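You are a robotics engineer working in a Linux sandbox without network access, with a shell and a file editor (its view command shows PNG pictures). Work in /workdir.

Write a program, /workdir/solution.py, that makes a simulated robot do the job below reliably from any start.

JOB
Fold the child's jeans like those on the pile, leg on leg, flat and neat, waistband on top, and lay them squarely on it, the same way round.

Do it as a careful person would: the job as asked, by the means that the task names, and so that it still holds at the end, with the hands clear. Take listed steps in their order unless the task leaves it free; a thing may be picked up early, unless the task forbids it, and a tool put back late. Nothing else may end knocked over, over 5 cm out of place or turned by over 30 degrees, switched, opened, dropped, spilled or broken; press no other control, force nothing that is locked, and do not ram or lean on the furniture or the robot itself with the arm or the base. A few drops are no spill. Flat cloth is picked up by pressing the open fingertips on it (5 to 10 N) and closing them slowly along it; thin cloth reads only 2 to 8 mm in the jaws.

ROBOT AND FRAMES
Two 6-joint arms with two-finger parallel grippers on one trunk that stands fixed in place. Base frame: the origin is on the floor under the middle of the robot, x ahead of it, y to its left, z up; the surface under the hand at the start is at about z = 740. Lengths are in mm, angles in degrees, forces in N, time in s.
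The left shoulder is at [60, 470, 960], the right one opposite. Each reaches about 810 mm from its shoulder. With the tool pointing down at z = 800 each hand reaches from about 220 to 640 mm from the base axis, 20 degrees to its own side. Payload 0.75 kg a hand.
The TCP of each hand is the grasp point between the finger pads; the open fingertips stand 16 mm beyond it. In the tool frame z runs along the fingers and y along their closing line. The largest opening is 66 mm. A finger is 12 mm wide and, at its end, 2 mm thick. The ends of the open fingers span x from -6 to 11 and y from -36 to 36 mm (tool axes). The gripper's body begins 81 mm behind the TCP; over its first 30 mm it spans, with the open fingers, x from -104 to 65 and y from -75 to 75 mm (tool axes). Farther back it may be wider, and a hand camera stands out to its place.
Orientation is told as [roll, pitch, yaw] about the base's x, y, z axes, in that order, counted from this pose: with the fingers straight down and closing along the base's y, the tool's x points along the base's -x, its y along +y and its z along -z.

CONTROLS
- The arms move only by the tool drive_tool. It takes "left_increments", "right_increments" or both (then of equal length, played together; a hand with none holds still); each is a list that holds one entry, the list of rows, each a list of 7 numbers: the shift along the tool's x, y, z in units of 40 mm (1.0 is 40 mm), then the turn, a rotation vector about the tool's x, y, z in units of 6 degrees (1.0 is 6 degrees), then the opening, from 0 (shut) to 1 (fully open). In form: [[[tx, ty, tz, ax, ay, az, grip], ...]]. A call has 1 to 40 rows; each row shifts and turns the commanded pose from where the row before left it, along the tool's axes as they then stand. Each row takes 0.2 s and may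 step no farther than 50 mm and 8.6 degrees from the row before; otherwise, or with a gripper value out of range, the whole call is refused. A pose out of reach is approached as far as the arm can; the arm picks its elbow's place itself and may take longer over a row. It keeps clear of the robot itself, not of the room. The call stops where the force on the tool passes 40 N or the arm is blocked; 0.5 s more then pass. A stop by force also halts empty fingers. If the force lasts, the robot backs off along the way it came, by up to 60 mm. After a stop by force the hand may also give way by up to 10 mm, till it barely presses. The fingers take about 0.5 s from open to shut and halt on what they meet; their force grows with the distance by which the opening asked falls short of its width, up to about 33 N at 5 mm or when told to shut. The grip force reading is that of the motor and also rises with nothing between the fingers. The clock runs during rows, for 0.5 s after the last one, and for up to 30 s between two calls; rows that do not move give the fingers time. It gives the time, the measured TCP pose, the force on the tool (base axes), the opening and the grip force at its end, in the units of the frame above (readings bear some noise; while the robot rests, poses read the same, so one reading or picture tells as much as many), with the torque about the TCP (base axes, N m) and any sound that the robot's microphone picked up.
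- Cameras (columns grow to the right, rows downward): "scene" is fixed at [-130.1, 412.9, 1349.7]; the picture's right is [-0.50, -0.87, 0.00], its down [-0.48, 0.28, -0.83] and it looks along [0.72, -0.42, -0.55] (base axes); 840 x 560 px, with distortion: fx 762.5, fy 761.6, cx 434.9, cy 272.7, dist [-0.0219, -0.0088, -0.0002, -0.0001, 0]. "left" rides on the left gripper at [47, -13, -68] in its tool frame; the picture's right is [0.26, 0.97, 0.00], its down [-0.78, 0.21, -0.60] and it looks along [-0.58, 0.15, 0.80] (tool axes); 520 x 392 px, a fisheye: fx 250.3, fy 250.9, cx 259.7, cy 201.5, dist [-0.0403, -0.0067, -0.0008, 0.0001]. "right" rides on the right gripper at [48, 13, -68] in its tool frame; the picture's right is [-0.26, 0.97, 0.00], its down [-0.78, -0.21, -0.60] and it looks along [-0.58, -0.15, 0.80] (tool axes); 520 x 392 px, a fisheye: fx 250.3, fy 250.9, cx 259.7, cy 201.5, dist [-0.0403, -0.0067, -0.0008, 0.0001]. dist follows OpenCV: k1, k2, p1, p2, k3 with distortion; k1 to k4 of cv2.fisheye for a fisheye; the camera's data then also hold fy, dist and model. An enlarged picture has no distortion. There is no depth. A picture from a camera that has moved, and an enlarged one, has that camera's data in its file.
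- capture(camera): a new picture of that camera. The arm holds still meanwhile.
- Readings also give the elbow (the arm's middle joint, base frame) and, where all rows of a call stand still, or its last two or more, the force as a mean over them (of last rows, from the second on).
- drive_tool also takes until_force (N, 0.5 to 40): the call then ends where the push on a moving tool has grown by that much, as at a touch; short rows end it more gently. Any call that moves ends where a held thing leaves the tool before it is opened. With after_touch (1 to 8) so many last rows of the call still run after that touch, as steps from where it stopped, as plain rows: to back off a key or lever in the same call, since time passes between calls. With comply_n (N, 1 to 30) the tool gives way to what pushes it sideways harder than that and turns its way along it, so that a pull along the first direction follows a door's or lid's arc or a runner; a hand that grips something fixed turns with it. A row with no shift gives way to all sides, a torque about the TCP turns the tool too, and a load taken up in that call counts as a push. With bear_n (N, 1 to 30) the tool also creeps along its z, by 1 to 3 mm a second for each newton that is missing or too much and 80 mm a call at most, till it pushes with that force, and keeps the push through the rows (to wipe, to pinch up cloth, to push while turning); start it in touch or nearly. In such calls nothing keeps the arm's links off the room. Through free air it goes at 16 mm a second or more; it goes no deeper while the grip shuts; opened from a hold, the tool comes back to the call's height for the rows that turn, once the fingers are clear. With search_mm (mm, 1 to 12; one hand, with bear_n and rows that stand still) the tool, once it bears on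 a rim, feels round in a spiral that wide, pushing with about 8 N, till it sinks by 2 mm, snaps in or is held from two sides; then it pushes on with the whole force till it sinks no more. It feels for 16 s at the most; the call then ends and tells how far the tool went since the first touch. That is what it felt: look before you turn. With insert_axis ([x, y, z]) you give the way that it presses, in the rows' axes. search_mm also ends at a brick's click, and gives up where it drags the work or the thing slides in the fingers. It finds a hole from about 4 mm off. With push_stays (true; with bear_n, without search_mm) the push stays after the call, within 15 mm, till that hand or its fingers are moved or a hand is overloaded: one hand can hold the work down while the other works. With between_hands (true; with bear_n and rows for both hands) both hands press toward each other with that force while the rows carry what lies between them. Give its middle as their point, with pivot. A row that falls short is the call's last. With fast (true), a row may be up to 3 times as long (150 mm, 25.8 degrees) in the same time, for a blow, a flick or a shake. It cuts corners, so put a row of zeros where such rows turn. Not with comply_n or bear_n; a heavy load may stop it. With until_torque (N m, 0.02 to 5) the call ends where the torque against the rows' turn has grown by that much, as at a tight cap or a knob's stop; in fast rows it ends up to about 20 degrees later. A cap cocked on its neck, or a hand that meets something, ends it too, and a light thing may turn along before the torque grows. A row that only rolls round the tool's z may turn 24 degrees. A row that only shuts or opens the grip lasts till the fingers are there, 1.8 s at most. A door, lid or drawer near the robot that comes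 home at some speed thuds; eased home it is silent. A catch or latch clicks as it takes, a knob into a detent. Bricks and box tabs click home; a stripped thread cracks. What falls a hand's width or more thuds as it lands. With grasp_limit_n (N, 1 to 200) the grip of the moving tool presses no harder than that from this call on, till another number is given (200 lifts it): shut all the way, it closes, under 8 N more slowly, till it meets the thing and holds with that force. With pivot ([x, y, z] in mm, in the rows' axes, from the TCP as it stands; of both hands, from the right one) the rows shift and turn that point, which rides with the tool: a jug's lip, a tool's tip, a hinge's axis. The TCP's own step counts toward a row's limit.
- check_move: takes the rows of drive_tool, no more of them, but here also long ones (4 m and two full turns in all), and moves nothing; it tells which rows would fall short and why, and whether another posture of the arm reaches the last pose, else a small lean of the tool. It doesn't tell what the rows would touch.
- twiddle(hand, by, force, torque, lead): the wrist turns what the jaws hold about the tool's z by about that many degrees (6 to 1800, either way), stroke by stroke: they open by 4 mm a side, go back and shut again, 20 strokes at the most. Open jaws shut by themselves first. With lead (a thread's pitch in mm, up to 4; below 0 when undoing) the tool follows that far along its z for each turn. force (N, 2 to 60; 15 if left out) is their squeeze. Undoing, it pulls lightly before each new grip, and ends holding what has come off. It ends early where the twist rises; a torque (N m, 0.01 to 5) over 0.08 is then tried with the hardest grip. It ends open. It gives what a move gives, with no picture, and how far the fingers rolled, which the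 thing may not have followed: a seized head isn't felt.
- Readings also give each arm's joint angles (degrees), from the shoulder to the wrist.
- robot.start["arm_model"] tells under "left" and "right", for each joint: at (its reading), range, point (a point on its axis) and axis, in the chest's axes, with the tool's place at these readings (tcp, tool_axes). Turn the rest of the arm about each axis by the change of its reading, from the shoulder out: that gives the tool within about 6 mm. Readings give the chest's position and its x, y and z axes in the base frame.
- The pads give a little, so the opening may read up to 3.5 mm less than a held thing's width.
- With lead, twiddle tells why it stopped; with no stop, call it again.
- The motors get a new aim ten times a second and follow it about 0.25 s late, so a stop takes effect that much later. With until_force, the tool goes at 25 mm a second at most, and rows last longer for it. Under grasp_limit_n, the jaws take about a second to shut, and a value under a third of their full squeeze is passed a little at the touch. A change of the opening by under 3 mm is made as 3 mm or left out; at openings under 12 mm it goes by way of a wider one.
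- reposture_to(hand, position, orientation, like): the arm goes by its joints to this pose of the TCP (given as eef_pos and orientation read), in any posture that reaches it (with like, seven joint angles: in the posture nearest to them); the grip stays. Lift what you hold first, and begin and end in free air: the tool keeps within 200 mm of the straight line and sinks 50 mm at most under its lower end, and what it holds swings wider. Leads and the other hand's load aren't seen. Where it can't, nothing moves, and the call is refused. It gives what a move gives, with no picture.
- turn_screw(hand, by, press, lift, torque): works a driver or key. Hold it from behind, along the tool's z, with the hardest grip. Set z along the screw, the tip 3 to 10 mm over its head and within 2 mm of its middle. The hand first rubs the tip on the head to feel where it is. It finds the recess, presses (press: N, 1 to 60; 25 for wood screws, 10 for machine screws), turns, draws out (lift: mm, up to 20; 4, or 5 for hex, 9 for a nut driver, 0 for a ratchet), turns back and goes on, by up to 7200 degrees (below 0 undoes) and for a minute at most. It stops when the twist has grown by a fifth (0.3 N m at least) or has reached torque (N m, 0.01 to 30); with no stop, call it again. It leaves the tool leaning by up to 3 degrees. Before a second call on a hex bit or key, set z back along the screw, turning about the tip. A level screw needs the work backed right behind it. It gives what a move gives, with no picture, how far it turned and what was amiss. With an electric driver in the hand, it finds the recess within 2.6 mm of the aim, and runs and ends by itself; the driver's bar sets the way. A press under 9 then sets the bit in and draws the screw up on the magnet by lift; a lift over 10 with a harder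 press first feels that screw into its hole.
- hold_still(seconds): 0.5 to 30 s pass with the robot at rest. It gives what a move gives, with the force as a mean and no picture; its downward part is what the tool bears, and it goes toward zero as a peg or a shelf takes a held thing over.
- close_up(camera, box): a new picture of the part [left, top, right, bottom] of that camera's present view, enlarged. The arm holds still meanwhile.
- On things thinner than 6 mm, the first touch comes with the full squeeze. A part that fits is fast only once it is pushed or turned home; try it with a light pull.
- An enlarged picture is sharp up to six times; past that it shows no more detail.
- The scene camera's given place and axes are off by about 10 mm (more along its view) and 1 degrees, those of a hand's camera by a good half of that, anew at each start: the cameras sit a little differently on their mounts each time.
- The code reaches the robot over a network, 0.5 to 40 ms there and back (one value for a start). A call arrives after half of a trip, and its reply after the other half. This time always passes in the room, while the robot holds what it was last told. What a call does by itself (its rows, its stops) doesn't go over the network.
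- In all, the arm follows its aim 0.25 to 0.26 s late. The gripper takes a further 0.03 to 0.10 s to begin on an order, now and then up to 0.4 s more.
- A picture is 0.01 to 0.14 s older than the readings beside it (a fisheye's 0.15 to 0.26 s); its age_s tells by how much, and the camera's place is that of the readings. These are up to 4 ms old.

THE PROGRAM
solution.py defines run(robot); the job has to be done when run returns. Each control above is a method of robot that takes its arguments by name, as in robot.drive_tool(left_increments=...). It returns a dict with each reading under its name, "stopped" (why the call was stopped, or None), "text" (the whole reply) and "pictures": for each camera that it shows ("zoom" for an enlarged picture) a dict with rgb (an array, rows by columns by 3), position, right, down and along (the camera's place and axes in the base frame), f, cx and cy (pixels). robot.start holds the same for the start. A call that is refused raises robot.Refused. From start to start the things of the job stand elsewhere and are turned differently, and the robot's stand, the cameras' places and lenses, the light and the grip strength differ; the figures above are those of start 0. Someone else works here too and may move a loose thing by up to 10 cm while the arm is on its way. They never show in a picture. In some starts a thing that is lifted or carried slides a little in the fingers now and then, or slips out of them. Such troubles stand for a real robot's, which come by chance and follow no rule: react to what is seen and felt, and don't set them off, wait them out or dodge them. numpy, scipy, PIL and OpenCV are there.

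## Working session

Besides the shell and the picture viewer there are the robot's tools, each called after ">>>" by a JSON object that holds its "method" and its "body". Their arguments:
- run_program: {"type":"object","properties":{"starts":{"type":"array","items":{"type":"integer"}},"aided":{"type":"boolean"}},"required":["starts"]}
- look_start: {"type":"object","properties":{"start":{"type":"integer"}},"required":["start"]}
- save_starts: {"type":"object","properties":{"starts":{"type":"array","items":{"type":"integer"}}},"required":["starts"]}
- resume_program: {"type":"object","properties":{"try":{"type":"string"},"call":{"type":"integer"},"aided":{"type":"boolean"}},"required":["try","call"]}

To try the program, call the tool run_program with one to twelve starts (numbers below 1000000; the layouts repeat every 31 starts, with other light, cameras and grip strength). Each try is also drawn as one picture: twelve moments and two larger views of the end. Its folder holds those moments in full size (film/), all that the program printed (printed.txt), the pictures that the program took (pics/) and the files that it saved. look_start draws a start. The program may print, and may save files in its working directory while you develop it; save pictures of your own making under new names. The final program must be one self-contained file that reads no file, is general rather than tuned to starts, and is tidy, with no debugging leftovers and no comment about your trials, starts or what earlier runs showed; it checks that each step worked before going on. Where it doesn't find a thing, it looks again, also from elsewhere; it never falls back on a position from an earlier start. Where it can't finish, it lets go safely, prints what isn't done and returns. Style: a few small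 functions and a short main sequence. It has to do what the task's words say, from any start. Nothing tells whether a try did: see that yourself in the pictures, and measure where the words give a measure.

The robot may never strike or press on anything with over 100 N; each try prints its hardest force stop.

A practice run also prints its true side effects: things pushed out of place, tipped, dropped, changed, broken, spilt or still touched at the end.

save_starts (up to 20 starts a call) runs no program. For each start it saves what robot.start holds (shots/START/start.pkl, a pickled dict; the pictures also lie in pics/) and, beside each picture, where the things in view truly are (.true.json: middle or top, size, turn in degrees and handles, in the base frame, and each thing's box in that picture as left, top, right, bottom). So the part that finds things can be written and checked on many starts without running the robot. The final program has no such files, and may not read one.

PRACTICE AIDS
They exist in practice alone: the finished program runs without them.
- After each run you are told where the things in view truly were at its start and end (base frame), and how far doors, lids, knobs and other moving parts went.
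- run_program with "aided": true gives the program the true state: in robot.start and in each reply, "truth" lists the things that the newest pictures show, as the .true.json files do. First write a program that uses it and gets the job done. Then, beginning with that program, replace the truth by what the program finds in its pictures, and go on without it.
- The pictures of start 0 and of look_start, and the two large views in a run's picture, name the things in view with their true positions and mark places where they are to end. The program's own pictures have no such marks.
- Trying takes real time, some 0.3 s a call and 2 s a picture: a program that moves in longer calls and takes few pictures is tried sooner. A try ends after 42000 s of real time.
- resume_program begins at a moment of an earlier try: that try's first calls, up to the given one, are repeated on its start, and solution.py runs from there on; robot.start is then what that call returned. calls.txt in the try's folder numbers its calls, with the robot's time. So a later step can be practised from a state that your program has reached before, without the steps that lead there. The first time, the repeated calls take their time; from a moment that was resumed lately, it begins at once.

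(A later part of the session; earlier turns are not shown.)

View /workdir/view/a.png

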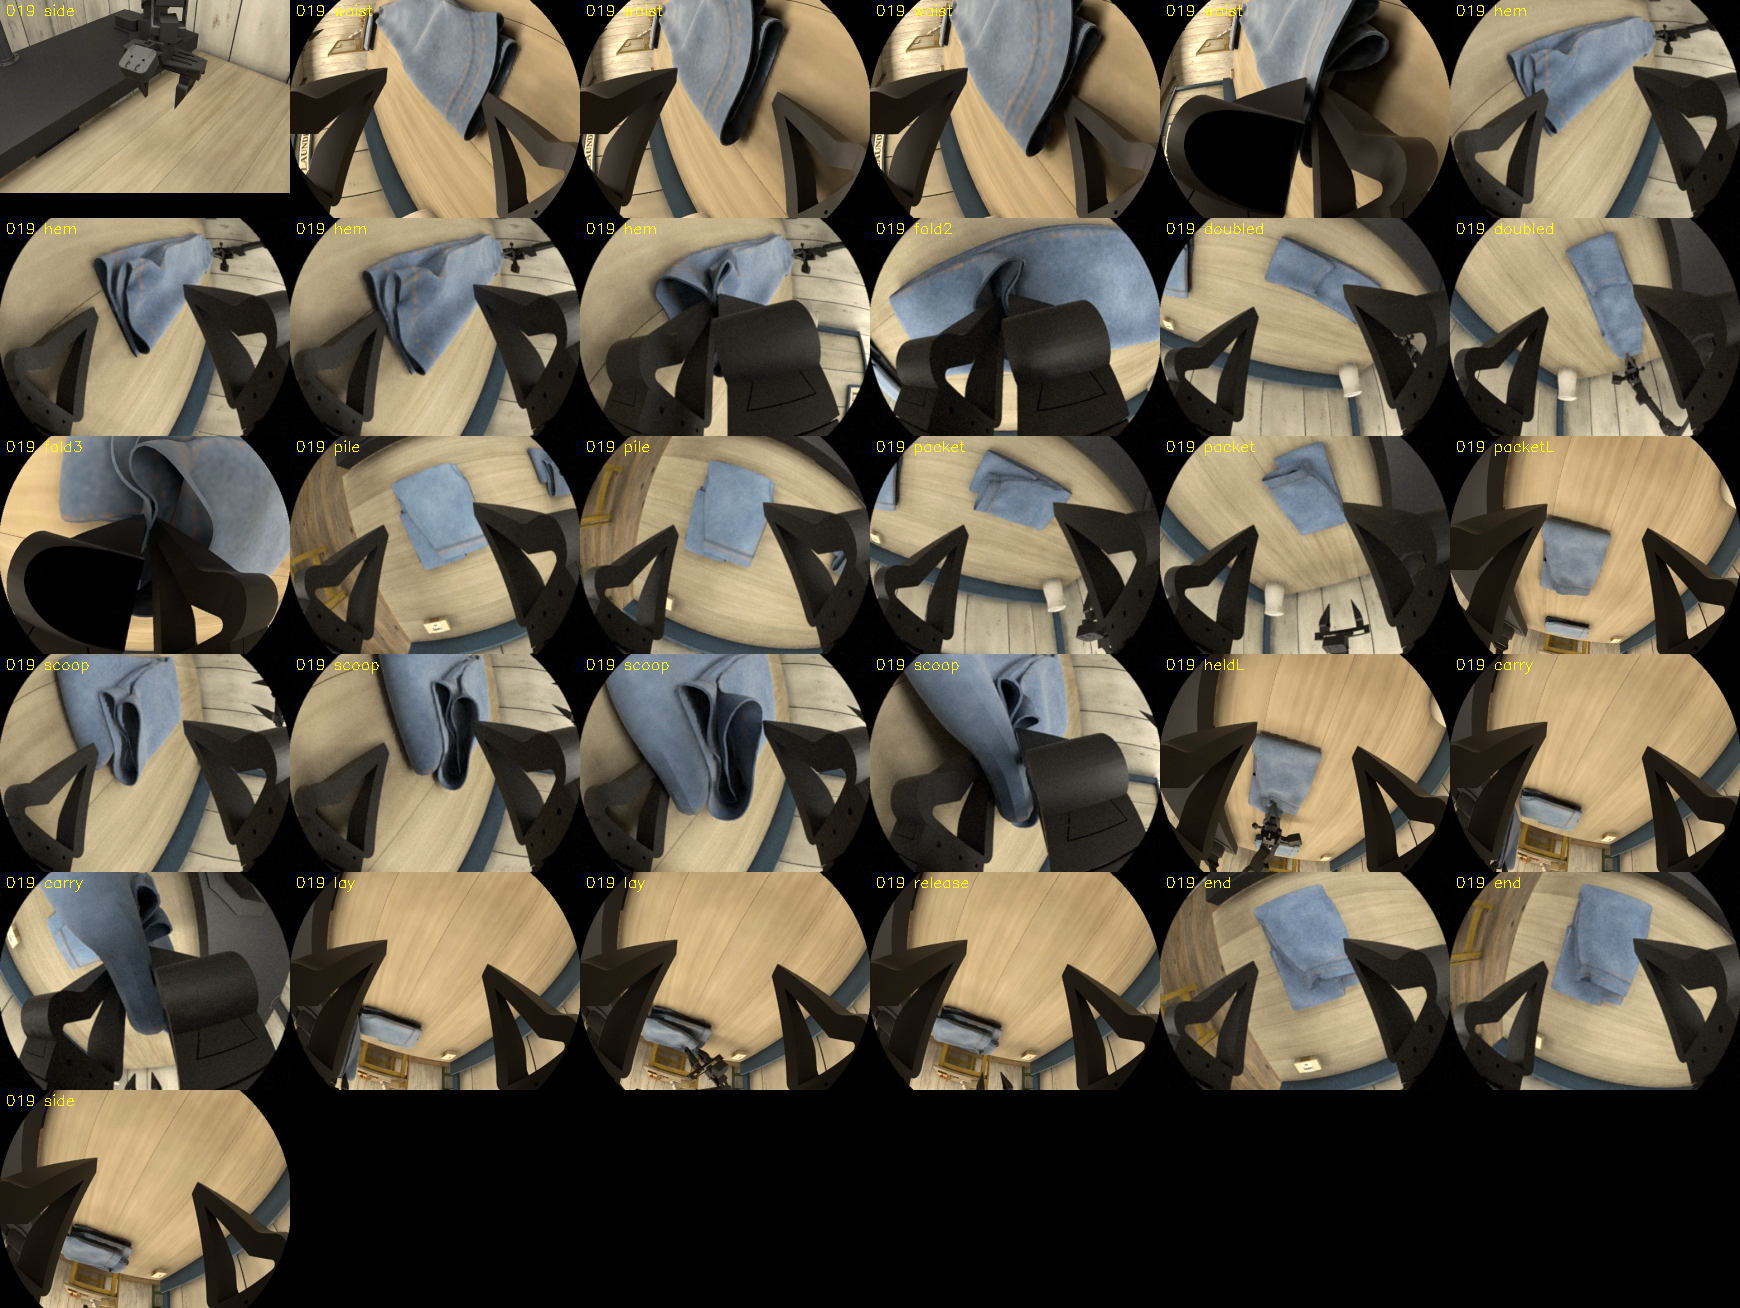

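```bash
cd /workdir; ls dev; wc -l dev/*.py; cat dev/core.py
```

```text
ba.py
build.sh
cc.py
core.py
dbg.py
e0.py
e1.py
e10.py
e11.py
e12.py
e13.py
e2.py
e3.py
e4.py
e5.py
e6.py
e7.py
e8.py
e9.py
ev.py
ev2.py
far.py
grid.py
job.py
job_e11.py
keys.py
kin.py
lay.py
lib0.py
lib1.py
mock.py
mos.py
pv.py
raw.py
res.py
sc.py
see.py
sheet.py
show.py
state.py
sv.py
vis.py
    61 dev/ba.py
    20 dev/cc.py
   343 dev/core.py
    62 dev/dbg.py
     2 dev/e0.py
    21 dev/e1.py
    10 dev/e10.py
    18 dev/e11.py
    50 dev/e12.py
     4 dev/e13.py
    22 dev/e2.py
    13 dev/e3.py
    38 dev/e4.py
    70 dev/e5.py
    71 dev/e6.py
    46 dev/e7.py
    42 dev/e8.py
    28 dev/e9.py
    14 dev/ev.py
    17 dev/ev2.py
    15 dev/far.py
    15 dev/grid.py
   308 dev/job.py
   270 dev/job_e11.py
     2 dev/keys.py
    24 dev/kin.py
    11 dev/lay.py
    12 dev/lib0.py
    68 dev/lib1.py
    44 dev/mock.py
    14 dev/mos.py
    14 dev/pv.py
    17 dev/raw.py
    36 dev/res.py
    11 dev/sc.py
   110 dev/see.py
    12 dev/sheet.py
    33 dev/show.py
    19 dev/state.py
    23 dev/sv.py
    34 dev/vis.py
  2044 total
import copy

import cv2
import numpy as np
from scipy import ndimage
from scipy.linalg import block_diag
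from scipy.spatial.transform import Rotation
from scipy.stats import siegelslopes

HANDS = ("left", "right")
TABLE = 740.0
UP = np.array([0.0, 0.0, 1.0])
FINGERS_DOWN = np.diag([-1.0, 1.0, -1.0])
TIP = np.array([3.0, 0.0, 16.0])  # between the fingertips, in the tool frame
TIP_CORNERS = np.array([[8.0, -33.0, 16.0], [8.0, 33.0, 16.0]])  # as a hand's camera sees them
WRIST_TO_TIP = 216.0
MOST_STRETCH = 580.0
HALF_OPENING = 33.0
# Spread of the unknown errors: six joint zeros, then the camera's turn and shift on its mount.
ERROR_SPREAD = np.r_[np.radians([1.5, 1.5, 1.5, 4, 2, 6, 0.7, 0.7, 0.7]), 5, 5, 5]
PICTURE_SPREAD = np.r_[np.radians([0.4, 0.4, 0.4]), 1.2, 1.2, 1.2]


class Trouble(Exception):
    """A step that could not be done."""


# ---------------------------------------------------------------- geometry

def vec(*values):
    return np.array(values, float)


def turn(rotation_vector):
    return Rotation.from_rotvec(rotation_vector).as_matrix()


def turn_between(a, b):
    return Rotation.from_matrix(b @ a.T).as_rotvec()


def heading(direction):
    return np.degrees(np.arctan2(direction[1], direction[0]))


def bearing(degrees):
    return vec(np.cos(np.radians(degrees)), np.sin(np.radians(degrees)), 0)


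def tool(yaw, lean=0.0, toward=0.0):
    """The tool turned by yaw, its fingers swung out of the vertical by lean toward a heading."""
    return turn(np.radians(lean) * bearing(toward - 90)) @ turn(np.radians(yaw) * UP) @ FINGERS_DOWN


def joint_motions(model, angles, point):
    """How each joint turns and moves a point on the tool (6 x 6), and the tool's pose."""
    rotation, shift, columns = np.eye(3), np.zeros(3), []
    for axis, place, zero, angle in zip(model["axis"], model["point"], model["at"], angles):
        if any(axis):
            axis, place = rotation @ axis, rotation @ place + shift
            columns.append(np.r_[axis, np.cross(axis, point - model["chest"] - place)])
            step = turn(axis * np.radians(angle - zero))
            rotation, shift = step @ rotation, step @ (shift - place) + place
    pose = rotation @ model["tcp"] + shift + model["chest"], rotation @ np.transpose(model["tool_axes"])
    return np.transpose(columns), pose


# ---------------------------------------------------------------- arms

class Arms:
    """Both arms, moved and read by the true place of their fingertips."""

    def __init__(self, robot):
        self.robot, self.reply = robot, robot.start
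        chest = vec(*self.reply["chest position"])
        self.model = {h: dict(robot.start["arm_model"][h], chest=chest) for h in HANDS}
        self.errors = {h: np.zeros(12) for h in HANDS}
        self.grip = {h: 1.0 for h in HANDS}
        self.woods = {h: [] for h in HANDS}
        self.command, self.goal = {}, {}
        self.start_from_readings()

    def start_from_readings(self):
        for hand in HANDS:
            self.command[hand], self.goal[hand] = self.reading(hand), self.pose(hand)

    def reading(self, hand):
        tilt = Rotation.from_euler("xyz", self.reply[hand + "_orientation"], degrees=True)
        return vec(*self.reply[hand + "_eef_pos"]), tilt.as_matrix() @ FINGERS_DOWN

    def angles(self, hand):
        return vec(*self.reply[hand + "_joint angles"])

    def width(self, hand):
        return self.reply[hand + "_width"]

    def pose(self, hand):
        tcp, axes = self.reading(hand)
        error = joint_motions(self.model[hand], self.angles(hand), tcp)[0] @ self.errors[hand][:6]
        axes = turn(error[:3]) @ axes
        return tcp + error[3:] + axes @ TIP, axes

    def from_shoulder(self, hand, point):
        return point - self.model[hand]["point"][1] - self.model[hand]["chest"]

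    def stretch(self, hand, tip, axes):
        """Distance from the shoulder to the wrist."""
        return np.linalg.norm(self.from_shoulder(hand, tip - WRIST_TO_TIP * axes[:, 2]))

    def reachable(self, hand, tip, axes):
        """The pose, with the wrist leaned off the robot's body or toward its shoulder as far as needed."""
        axes = turn(np.radians(np.clip(0.8 * (245 - tip[0]), 0, 30) * (tip[2] < TABLE + 120)) * bearing(90)) @ axes
        step = turn(np.radians(1) * bearing(heading(self.from_shoulder(hand, tip)) - 90))
        for _ in range(80):
            if self.stretch(hand, tip, axes) > MOST_STRETCH:
                axes = step @ axes
        return tip, axes

    def correct(self, errors):
        """Take newly measured errors of the arms into account."""
        before = {h: self.pose(h) for h in HANDS}
        self.errors = errors
        for hand, (was_at, was_held) in before.items():
            (at, held), (tip, axes) = self.pose(hand), self.goal[hand]
            self.goal[hand] = tip + at - was_at, held @ was_held.T @ axes

    def commands_for(self, hand, poses):
        """The TCP commands that bring the fingertips truly to these successive poses."""
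        angles, commands = self.angles(hand), []
        moving = [any(axis) for axis in self.model[hand]["axis"]]
        weights = vec(200, 200, 200, 1, 1, 1)
        for tip, axes in poses:
            tcp = tip - axes @ TIP
            for _ in range(3):
                motions, (at, held) = joint_motions(self.model[hand], angles, tcp)
                error = motions @ self.errors[hand][:6]
                miss = (np.r_[turn_between(held, axes), tcp - at] - error) * weights
                scaled = motions * weights[:, None]
                angles[moving] += np.degrees(np.linalg.solve(scaled.T @ scaled + 200 * np.eye(6), scaled.T @ miss))
            commands.append((tcp - error[3:], turn(-error[:3]) @ axes))
        return commands

    def follow(self, paths, grips=None, **options):
        """Drive each hand through its list of (tip, axes), one a row; tell why it stopped, if so."""
        openings = {h: np.linspace(self.grip[h], (grips or {}).get(h, self.grip[h]), len(paths[h]) + 1) for h in paths}
        self.grip.update(grips or {})
        commands = {h: [self.command[h]] + self.commands_for(h, path) for h, path in paths.items()}
        rows = {h: [] for h in paths}
        for i in range(len(next(iter(paths.values())))):
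            steps = {h: (c[i + 1][0] - c[i][0], turn_between(c[i][1], c[i + 1][1])) for h, c in commands.items()}
            parts = int(max(max(np.linalg.norm(s) / 49, np.linalg.norm(t) / 0.148) for s, t in steps.values())) + 1
            for hand, (shift, spin) in steps.items():
                for part in range(parts):
                    axes = turn(spin * part / parts) @ commands[hand][i][1]
                    row = np.r_[shift @ axes / 40, np.degrees(spin) @ axes / 6] / parts
                    rows[hand].append([*map(float, row), float(openings[hand][i + 1])])
        for hand, path in paths.items():
            self.command[hand], self.goal[hand] = commands[hand][-1], path[-1]
        for first in range(0, len(next(iter(rows.values()))), 40):
            batch = {h + "_increments": [r[first:first + 40]] for h, r in rows.items()}
            self.reply = self.robot.drive_tool(**batch, **options)
            stopped = self.reply["stopped"] or ("out of reach" if "out of reach" in self.reply["text"] else None)
            if stopped:
                for hand in paths:
                    self.command[hand], self.goal[hand] = self.reading(hand), self.pose(hand)
                return stopped
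        return None

    def move(self, goals, step=45.0, grips=None, **options):
        """Go straight through each hand's (tip, axes), or list of them, at step mm a row."""
        ways = {h: [self.goal[h]] + (g if isinstance(g, list) else [g]) for h, g in goals.items()}
        paths = {h: [] for h in goals}
        for i in range(1, len(next(iter(ways.values())))):
            legs = {h: (w[i][0] - w[i - 1][0], turn_between(w[i - 1][1], w[i][1])) for h, w in ways.items()}
            count = int(max(max(np.linalg.norm(s) / step, np.linalg.norm(t) / 0.135) for s, t in legs.values())) + 1
            for hand, (shift, spin) in legs.items():
                tip, axes = ways[hand][i - 1]
                paths[hand] += [(tip + shift * k / count, turn(spin * k / count) @ axes) for k in range(1, count + 1)]
        return self.follow(paths, grips, **options)

    def shift(self, shifts, **options):
        return self.move({h: (self.goal[h][0] + s, self.goal[h][1]) for h, s in shifts.items()}, **options)

    def settle(self, goals):
        """Take out what the soft joints have left between the hands and their goals."""
        trims = {}
        for hand, (tip, axes) in goals.items():
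            at, held = self.pose(hand)
            trims[hand] = self.goal[hand][0] + tip - at, axes @ held.T @ self.goal[hand][1]
        return self.move(trims)

    def set_grip(self, grips, **options):
        return self.follow({h: [self.goal[h]] for h in grips}, grips, **options)

    def picture(self, hand):
        """A picture of a hand's camera, with how the arm's errors move that camera."""
        picture = self.robot.capture(camera=hand)["pictures"][hand]
        tcp, axes = self.reading(hand)
        joints = joint_motions(self.model[hand], self.angles(hand), picture["position"])[0]
        picture.update(hand=hand, tool=(tcp, axes), motions=np.hstack([joints, block_diag(axes, axes)]))
        picture["error"] = picture["motions"] @ self.errors[hand]
        self.woods[hand].append(wood_colour(picture))
        picture["wood"] = np.median(self.woods[hand], axis=0)
        picture["layers"] = colour_layers(picture)
        return picture


# ---------------------------------------------------------------- cameras

def light_and_blueness(picture):
    smooth = cv2.GaussianBlur(picture["rgb"].astype(np.float32) + 4, (0, 0), 1)
    return smooth.mean(axis=2), np.log(smooth[..., 2] / smooth[..., 0])


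def wood_colour(picture):
    """The brightness and blueness of the bare table in a picture."""
    table = project(picture, grid(range(280, 740, 10), range(-480, 520, 10), TABLE), picture["error"])
    light, blueness = (ndimage.map_coordinates(layer, table.T[::-1], order=0) for layer in light_and_blueness(picture))
    bright = np.percentile(light[light > 20], 80)
    return bright, np.percentile(blueness[light > bright / 2], 20)


def colour_layers(picture):
    """Per pixel: how much it is denim, its log brightness, and whether it is clear of the dark robot."""
    (light, blueness), (wood_light, wood_blueness) = light_and_blueness(picture), picture["wood"]
    denim = np.clip((blueness - wood_blueness - 0.12) / 0.3, 0, 1)
    clear = cv2.erode((light > 0.46 * wood_light).astype(np.uint8), np.ones((5, 5), np.uint8))
    return np.dstack([denim, np.log(picture["rgb"].mean(axis=2) + 4), clear]).astype(np.float32)


def project(picture, points, error):
    """Pixels of points in a fisheye picture whose camera is off by error (turn, shift)."""
    axes = turn(error[:3]) @ np.transpose([picture["right"], picture["down"], picture["along"]])
    x, y, z = np.moveaxis((points - picture["position"] - error[3:]) @ axes, -1, 0)
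    radius = np.hypot(x, y) + 1e-9
    angle = np.minimum(np.arctan2(radius, z), 1.3)
    scale = angle * np.polyval([*picture["dist"][::-1], 1], angle ** 2) / radius
    return np.stack([picture["cx"] + picture["f"] * x * scale, picture["cy"] + picture["fy"] * y * scale], -1)


def sample(picture, points):
    """The picture's layers at a grid of points, and the rays to them."""
    pixels = project(picture, points, picture["error"]).astype(np.float32)
    layers = cv2.remap(picture["layers"], pixels[..., 0], pixels[..., 1], cv2.INTER_LINEAR)
    return layers, points - picture["position"] - picture["error"][3:]


def grid(xs, ys, z):
    x, y = np.meshgrid(xs, ys, indexing="ij")
    return np.stack([x, y, np.full(x.shape, float(z))], -1)


def fingertip_pixels(pictures, expected):
    """The corners of the two dark fingertips, which stay put while the scene changes."""
    light = np.percentile([p["rgb"].mean(axis=2) for p in pictures], 70, axis=0)
    found = []
    for (u, v), inward in zip(expected.astype(int) - 50, (0.6, -0.6)):
        window = light[v:v + 120, u:u + 100]
        dark = window < np.percentile(window, [2, 70]).mean()
        _, labels, stats, _ = cv2.connectedComponentsWithStats(dark.astype(np.uint8))
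        rows, columns = np.nonzero(labels == 1 + np.argmax(stats[1:, cv2.CC_STAT_AREA]))
        corner = np.argmax(inward * columns - rows)
        found.append([u + columns[corner], v + rows[corner]])
    return np.array(found, float)


def errors_from_fingertips(pictures):
    """Mean and covariance of a hand's errors once its camera has seen the fingertips."""
    picture, (tcp, axes) = pictures[0], pictures[0]["tool"]
    corners, mount = tcp + TIP_CORNERS @ axes.T, picture["motions"] * (np.arange(12) >= 6)
    seen = fingertip_pixels(pictures, project(picture, corners, np.zeros(6))).ravel()
    mean, prior = np.zeros(12), np.diag(ERROR_SPREAD ** 2)
    for _ in range(3):
        pixels = [project(picture, corners, mount @ (mean + 1e-4 * d)).ravel() for d in np.eye(13, 12, -1)]
        slope = np.transpose(pixels[1:] - pixels[0]) / 1e-4
        gain = prior @ slope.T @ np.linalg.inv(slope @ prior @ slope.T + 2.0 * np.eye(4))
        mean = gain @ (seen - pixels[0] + slope @ mean)
    return mean, prior - gain @ slope @ prior


def table_pattern(picture, points, spacing, blur):
    """Outline and grain of the table as one picture shows them: values, weights, slopes by camera error."""
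    layers, rays = sample(picture, points)
    steep = -rays[..., 2] / np.linalg.norm(rays, axis=-1)
    seen = ((layers[..., 2] > 0.99) & (steep > 0.35)).astype(np.float32)

    def smooth(layer, size):
        return cv2.GaussianBlur(layer * seen, (0, 0), size / spacing) / (cv2.GaussianBlur(seen, (0, 0), size / spacing) + 1e-3)

    grain = smooth(layers[..., 1], max(blur / 2, 2)) - smooth(layers[..., 1], 2 * blur + 4)
    values = np.dstack([smooth(layers[..., 0], blur), 6 * grain * (blur < 10)])
    weights = seen * np.clip(2 * cv2.GaussianBlur(seen, (0, 0), blur / spacing) - 1, 0, 1) ** 2 * steep ** 2
    gx, gy = np.gradient(values, spacing, axis=(0, 1))
    slope = np.stack([gx, gy, -(gx * rays[..., :1] + gy * rays[..., 1:2]) / rays[..., 2:]], -1)
    slopes = -np.concatenate([np.cross(rays[:, :, None], slope), slope], -1)
    return values.ravel(), np.repeat(weights.ravel(), 2), slopes.reshape(-1, 6)


def align(pictures, covariance, blurs):
    """Shift the pictures' camera errors till they agree on the table; return how far each still differs."""
    start = np.concatenate([p["error"] for p in pictures])
    errors, stiffness = start.copy(), np.linalg.inv(covariance)
    for blur in blurs:
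        spacing = min(8, max(3, blur * 0.7))
        points = grid(np.arange(200, 760, spacing), np.arange(-230, 560, spacing), TABLE + 5)
        values, weights, slopes = map(np.array, zip(*(table_pattern(p, points, spacing, blur) for p in pictures)))
        differences = values - np.average(values, 0, weights + 1e-9)
        shared = weights * (weights.sum(0) > weights + 0.05)
        misfit = np.sqrt((shared * differences ** 2).sum(1) / (shared.sum(1) + 1e-9))
        weights = weights / (1 + (differences / 0.15) ** 2) * 25 * (spacing / blur) ** 2 + 1e-9
        differences = values - np.average(values, 0, weights)
        weighted = slopes * weights[..., None]
        common = np.hstack(weighted) / np.sqrt(weights.sum(0))[:, None]
        normal = block_diag(*(weighted.transpose(0, 2, 1) @ slopes)) - common.T @ common
        pull = np.einsum("npk,np->nk", weighted, differences).ravel()
        errors -= np.linalg.solve(normal + stiffness, pull + stiffness @ (errors - start))
        for picture, error in zip(pictures, errors.reshape(-1, 6)):
            picture["error"] = error.copy()
    return misfit


def calibrate(pictures):
    """Each hand's errors from pictures of the same table, and how far the pictures still differ."""
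    priors = [errors_from_fingertips([p for p in pictures if p["hand"] == h]) for h in HANDS]
    mean, spread = np.concatenate([m for m, _ in priors]), block_diag(*(c for _, c in priors))
    motions = np.vstack([np.hstack([p["motions"] * (p["hand"] == h) for h in HANDS]) for p in pictures])
    covariance = motions @ spread @ motions.T + np.diag(np.tile(PICTURE_SPREAD ** 2, len(pictures)))
    for picture, error in zip(pictures, (motions @ mean).reshape(-1, 6)):
        picture["error"] = error
    misfit = align(pictures, covariance, [30] * 3 + [14] * 3 + [6] * 4 + [3] * 4)
    found = np.concatenate([p["error"] for p in pictures]) - motions @ mean
    mean = mean + spread @ motions.T @ np.linalg.solve(covariance, found)
    return dict(zip(HANDS, mean.reshape(2, 12))), misfit


def top_view(pictures, points):
    """Denim share, log brightness and coverage at a grid of points, from the steepest clear views."""
    total, cover = 0, 1e-9
    for picture in pictures:
        layers, rays = sample(picture, points)
        weight = (layers[..., 2] > 0.99) * (rays[..., 2] / np.linalg.norm(rays, axis=-1)) ** 8
        total, cover = total + layers[..., :2] * weight[..., None], cover + weight
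    return total[..., 0] / cover, total[..., 1] / cover, cover > 1e-3
```

```bash
cd /workdir/dev; cat see.py; cat cc.py; cat dbg.py; cat e0.py; cat e13.py; cat build.sh
```

```text
# ---------------------------------------------------------------- finding the cloth

PILE_TOP = TABLE + 52
CELL = 2.5


def sides(u, v):
    """Slice by slice along u: where the slice is, and its least and greatest v."""
    slices = np.round((u - u.min()) / 5).astype(int)
    filled = np.unique(slices)
    return u.min() + 5 * filled, ndimage.minimum(v, slices, filled), ndimage.maximum(v, slices, filled)


def slant(u, v):
    """The angle of the line on which most of the points lie."""
    near = np.abs(v - np.polyval(siegelslopes(v, u), u)) < 5
    return np.degrees(np.arctan(np.polyfit(u[near], v[near], 1)[0]))


class Outline:
    """Cloth seen from above, with axes of its own: u along it from its first end, v leftward from its middle."""

    def __init__(self, points, direction, guide=0.5, skip=0.0):
        """Square up to the right side (guide 0) or the middle line (0.5), leaving out a first share."""
        self.points = points = points * [1, 1, 0]
        for _ in range(3):
            u, right, left = sides(points @ bearing(direction), points @ bearing(direction + 90))
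            first = int(skip * len(u))
            direction += slant(u[first:], (right + guide * (left - right))[first:])
        self.direction, self.along, self.across = direction, bearing(direction), bearing(direction + 90)
        _, right, left = sides(points @ self.along, points @ self.across)
        _, start, end = sides(points @ self.across, points @ self.along)
        (right, start), (left, end) = [[np.percentile(side, share) for side in pair]
                                       for pair, share in (((right, start), 20), ((left, end), 80))]
        self.origin = start * self.along + (right + left) / 2 * self.across
        self.length, self.width, self.area = end - start, left - right, len(points) * CELL ** 2

    def at(self, u, v, z=0.0):
        return self.origin + u * self.along + v * self.across + (TABLE + z) * UP

    def place_of(self, point):
        return (point - self.origin) @ self.along, (point - self.origin) @ self.across

    def placed(self, origin, direction):
        """The same outline moved to another origin and direction."""
        moved = copy.copy(self)
        moved.origin, moved.direction = origin * [1, 1, 0], direction
        moved.along, moved.across = bearing(direction), bearing(direction + 90)
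        moved.points = moved.origin + np.transpose(self.place_of(self.points)) @ [moved.along, moved.across]
        return moved

    def to_edge(self, point, outward):
        """How far the cloth goes on from a point toward a heading."""
        offsets = self.points - point
        return np.max(offsets[np.abs(offsets @ bearing(outward + 90)) < 3] @ bearing(outward), initial=0)

    def middle_at(self, u):
        """The middle of the cloth across, at u."""
        along, across = self.place_of(self.points)
        return np.mean(across[np.abs(along - u) < 8])


def denim_patches(pictures, z, least_width, without=None):
    """The points of each patch of denim at height z that is nowhere narrower than least_width."""
    points = grid(np.arange(160, 790, CELL), np.arange(-600, 600, CELL), z)
    denim = ndimage.binary_fill_holes(top_view(pictures, points)[0] > 0.5)
    if without:
        u, v = without.place_of(points)
        denim &= (np.abs(u - without.length / 2) > without.length / 2 + 6) | (np.abs(v) > without.width / 2 + 6)
    radius = least_width / 2 / CELL
    cores, count = ndimage.label(ndimage.distance_transform_edt(denim) > radius)
    patches = [points[denim & (ndimage.distance_transform_edt(cores != n) < 1.45 * radius)] for n in range(1, count + 1)]
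    return [patch for patch in patches if len(patch) * CELL ** 2 > 20000]


def waistband_mark(pictures, outline, z):
    """How much more the seams of a waistband show near the outline's last end than near its first."""
    u, v, _ = np.moveaxis(grid(np.arange(8, outline.length - 8), np.linspace(-0.1, 0.3, 30) * outline.width, 0), -1, 0)
    light = top_view(pictures, outline.at(u[..., None], v[..., None], z - TABLE))[1]
    lines = np.median(np.abs(ndimage.gaussian_filter(light, 1.5) - ndimage.gaussian_filter(light, (5, 1.5))), axis=1)
    return lines[-40:].max() / (lines[:40].max() + 1e-9)


def find_pile(pictures):
    """The pile's top, with u running toward its waistband."""
    patches = [patch for patch in denim_patches(pictures, PILE_TOP, 135) if len(patch) * CELL ** 2 < 70000]
    if not patches:
        raise Trouble("I see no pile")
    points = min(patches, key=lambda patch: patch[:, 1].mean())
    _, size, angle = cv2.minAreaRect(points[:, :2].astype(np.float32))
    pile = Outline(points, angle + 90 * (size[0] < size[1]))
    turned = Outline(points, pile.direction - 180)
    return max(pile, turned, key=lambda outline: waistband_mark(pictures, outline, PILE_TOP))


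def cloth_points(pictures, height, pile):
    patches = denim_patches(pictures, TABLE + height, 20, without=pile)
    if not patches:
        raise Trouble("I don't see the jeans")
    return max(patches, key=len)


def find_open_jeans(pictures, pile):
    """The jeans lying open, with u running from the waist to the hems."""
    points = cloth_points(pictures, 6, pile)
    jeans = Outline(points, heading(np.linalg.eigh(np.cov(points[:, :2].T))[1][:, 1]))
    u, v = jeans.place_of(jeans.points)
    return jeans if u[np.abs(v) < 15].mean() < jeans.length / 2 else Outline(points, jeans.direction - 180)

C = dict(hip_u=85, hip_depth=25, corner_depth=29, squeeze1=25, force1=7, upright=0, hem_z=[20, 70, 120, 100, 45, 6],
         lean=59, before=8, force2=6, rise=(1, 4), squeeze2=33, waist_depth=18, hem_depth=16, packet_depth=45, slant=(0.6, 290),
         lane_y=355, crease=22, hem_in=0, H2=60, z2=26, waist_in=0, waist_gap=4, z3=38, H3=135,
         scoop_v=0, touch=0, lay_short=10, lay_lean=45)
C['raise'] = -1
def finish(arms, doubled, pile):
    pile = look_at_pile(arms, pile)
    packet = look_at_packet(arms, doubled, pile)
    lay_on_pile(arms, packet, scoop_up(arms, packet), pile)
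    tag('end'); pictures = look_at(arms, {'right': pile.at(pile.length / 2, 0)})
    seen('end', Outline(min(denim_patches(pictures, PILE_TOP + 22, 100), key=lambda p: p[:, 1].mean()), pile.direction))
    tag('side'); arms.picture('left'); scene(arms)
def whole(robot):
    arms = Arms(robot); tag('survey'); pictures = survey(arms)
    pile = look_at_pile(arms, find_pile(pictures[3:4]))
    jeans = find_open_jeans(pictures[:3] + pictures[4:], pile); seen('jeans', jeans)
    fold_leg_on_leg(arms, jeans)
    strip = look_at_strip(arms, jeans, pile)
    finish(arms, fold_in_thirds(arms, strip, pile), pile)


# ================================================================ dev harness
import pickle, traceback, time
np.set_printoptions(suppress=True, linewidth=250, precision=1)
SAVE = {"pics": [], "marks": {}, "seen": []}
def log(*a):
    with open('log.txt', 'a') as f: print(*[round(float(x), 1) if isinstance(x, (float, np.floating)) else x for x in a], file=f)
def note(*a): log('  >', *a)
def seen(name, o):
    SAVE['seen'].append((name, SAVE.get('tag'), dict(o.__dict__)))
    log('  > SEEN', name, 'origin', o.origin[:2], 'dir', o.direction, 'L', o.length, 'W', o.width, 'A', o.area / 100)
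class Proxy:
    def __init__(s, robot):
        s.r = robot; s.start = robot.start; s.Refused = robot.Refused; s.things = {}; s.n = 0; s.last_drive = 0; s.note(robot.start)
    def note(s, rep):
        tr = rep.get('truth')
        if tr:
            for t in (tr['things'] if isinstance(tr, dict) else tr):
                if t['name'] == 'folded jeans' and t['centre'][2] < 770: continue
                old = s.things.get(t['name']); s.things[t['name']] = t
                if t['name'] == 'folded jeans' and (old is None or np.abs(np.array(old['centre']) - t['centre']).max() > 1.5): log('      truth pile', t['centre'], t['yaw'])
                if t['name'] == 'small jeans' and (old is None or np.abs(np.array(old['own_corners']) - t['own_corners']).max() > 1.5):
                    log('      truth own', np.array(t['own_corners']).astype(int).tolist(), 'box', np.array(t['corners']).astype(int)[:, :2].tolist(), 'top', t['top_z'], 'neck', t.get('neck'))
    def __getattr__(s, name):
        def call(**kw):
            rep = getattr(s.r, name)(**kw); s.n += 1; s.note(rep); s.last_drive = s.n if name == 'drive_tool' else s.last_drive; return rep
        return call
_follow, _picture = Arms.follow, Arms.picture
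def follow(self, paths, grips=None, **options):
    want = {h: p[-1] for h, p in paths.items()}
    stopped = _follow(self, paths, grips, **options); r = self.reply
    for h, (tip, axes) in want.items():
        at, held = self.pose(h)
        log(f"#{self.robot.n} t={r['t']:.1f} {h[0]} goal={tip.round().astype(int).tolist()} off={(at-tip).round().astype(int).tolist()} ang={np.degrees(np.linalg.norm(turn_between(axes,held))):.0f} F={np.round(r[h+'_wrist_force']).astype(int).tolist()} w={r[h+'_width']}")
    for l in r['text'].split('\n'):
        if l and not l.startswith(('left_', 'right_', 'chest', 't:', 'left joints', 'right joints', 'stops so far')): log('   !!', l[:260])
    return stopped
def picture(self, hand):
    p = _picture(self, hand); p['tag'] = SAVE.get('tag', ''); p['t'] = self.reply['t']; p['truth'] = dict(self.robot.things); p['tip'] = self.pose(hand); SAVE['pics'].append(p); SAVE['errors'] = self.errors; return p
Arms.follow, Arms.picture = follow, picture
_init = Arms.__init__
def init(self, robot):
    _init(self, robot); ARMS.append(self); SAVE['arm_model'] = robot.start['arm_model']
Arms.__init__, ARMS = init, []
def tag(name):
    SAVE['tag'] = name; log('==', name)
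    if ARMS:
        a = ARMS[-1]
        SAVE.setdefault('states', {})[name] = dict(call=a.robot.last_drive, command=dict(a.command), goal=dict(a.goal), grip=dict(a.grip), tcp={h: a.reading(h)[0] for h in HANDS}, seen={n: o for n, t, o in SAVE['seen']})
def scene(arms, box=None):
    rep = arms.robot.close_up(camera='scene', box=box) if box else arms.robot.capture(camera='scene')
    SAVE.setdefault('scenes', []).append((SAVE.get('tag'), cv2.imencode('.jpg', next(iter(rep['pictures'].values()))['rgb'])[1]))
def run(robot):
    key = robot.start['left_eef_pos'][0], robot.start['right_eef_pos'][0]
    start = KEYS.get(key); C.update(VAR.get(start, {})); log('start', start, VAR.get(start)); SAVE['C'] = C
    try:
        main(Proxy(robot))
    except Exception:
        log(traceback.format_exc())
    for p in SAVE['pics']: p.pop('layers', None); p['jpg'] = cv2.imencode('.jpg', p.pop('rgb'), [1, 96])[1]
    pickle.dump(SAVE, open('log.pkl', 'wb'))
VAR = {}
main = whole
VAR = {}
def main(robot):
    arms, things = resumed(robot)
    finish(arms, fold_in_thirds(arms, things["strip"], things["pile"]), things["pile"])
#!/bin/bash
# build.sh eN [state] -> solution.py
cd /workdir; python3 - > dev/keys.py <<'P'
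import glob,pickle
K={}
for f in glob.glob('shots/*/start.pkl'):
    s=pickle.load(open(f,'rb')); K[(s['left_eef_pos'][0],s['right_eef_pos'][0])]=int(f.split('/')[1])
print('\nKEYS =',K)
P
cat dev/core.py dev/see.py dev/job.py dev/dbg.py dev/keys.py dev/cc.py ${2:+dev/state.py} dev/$1.py > solution.py; python3 -c "import solution" && echo built; date
```

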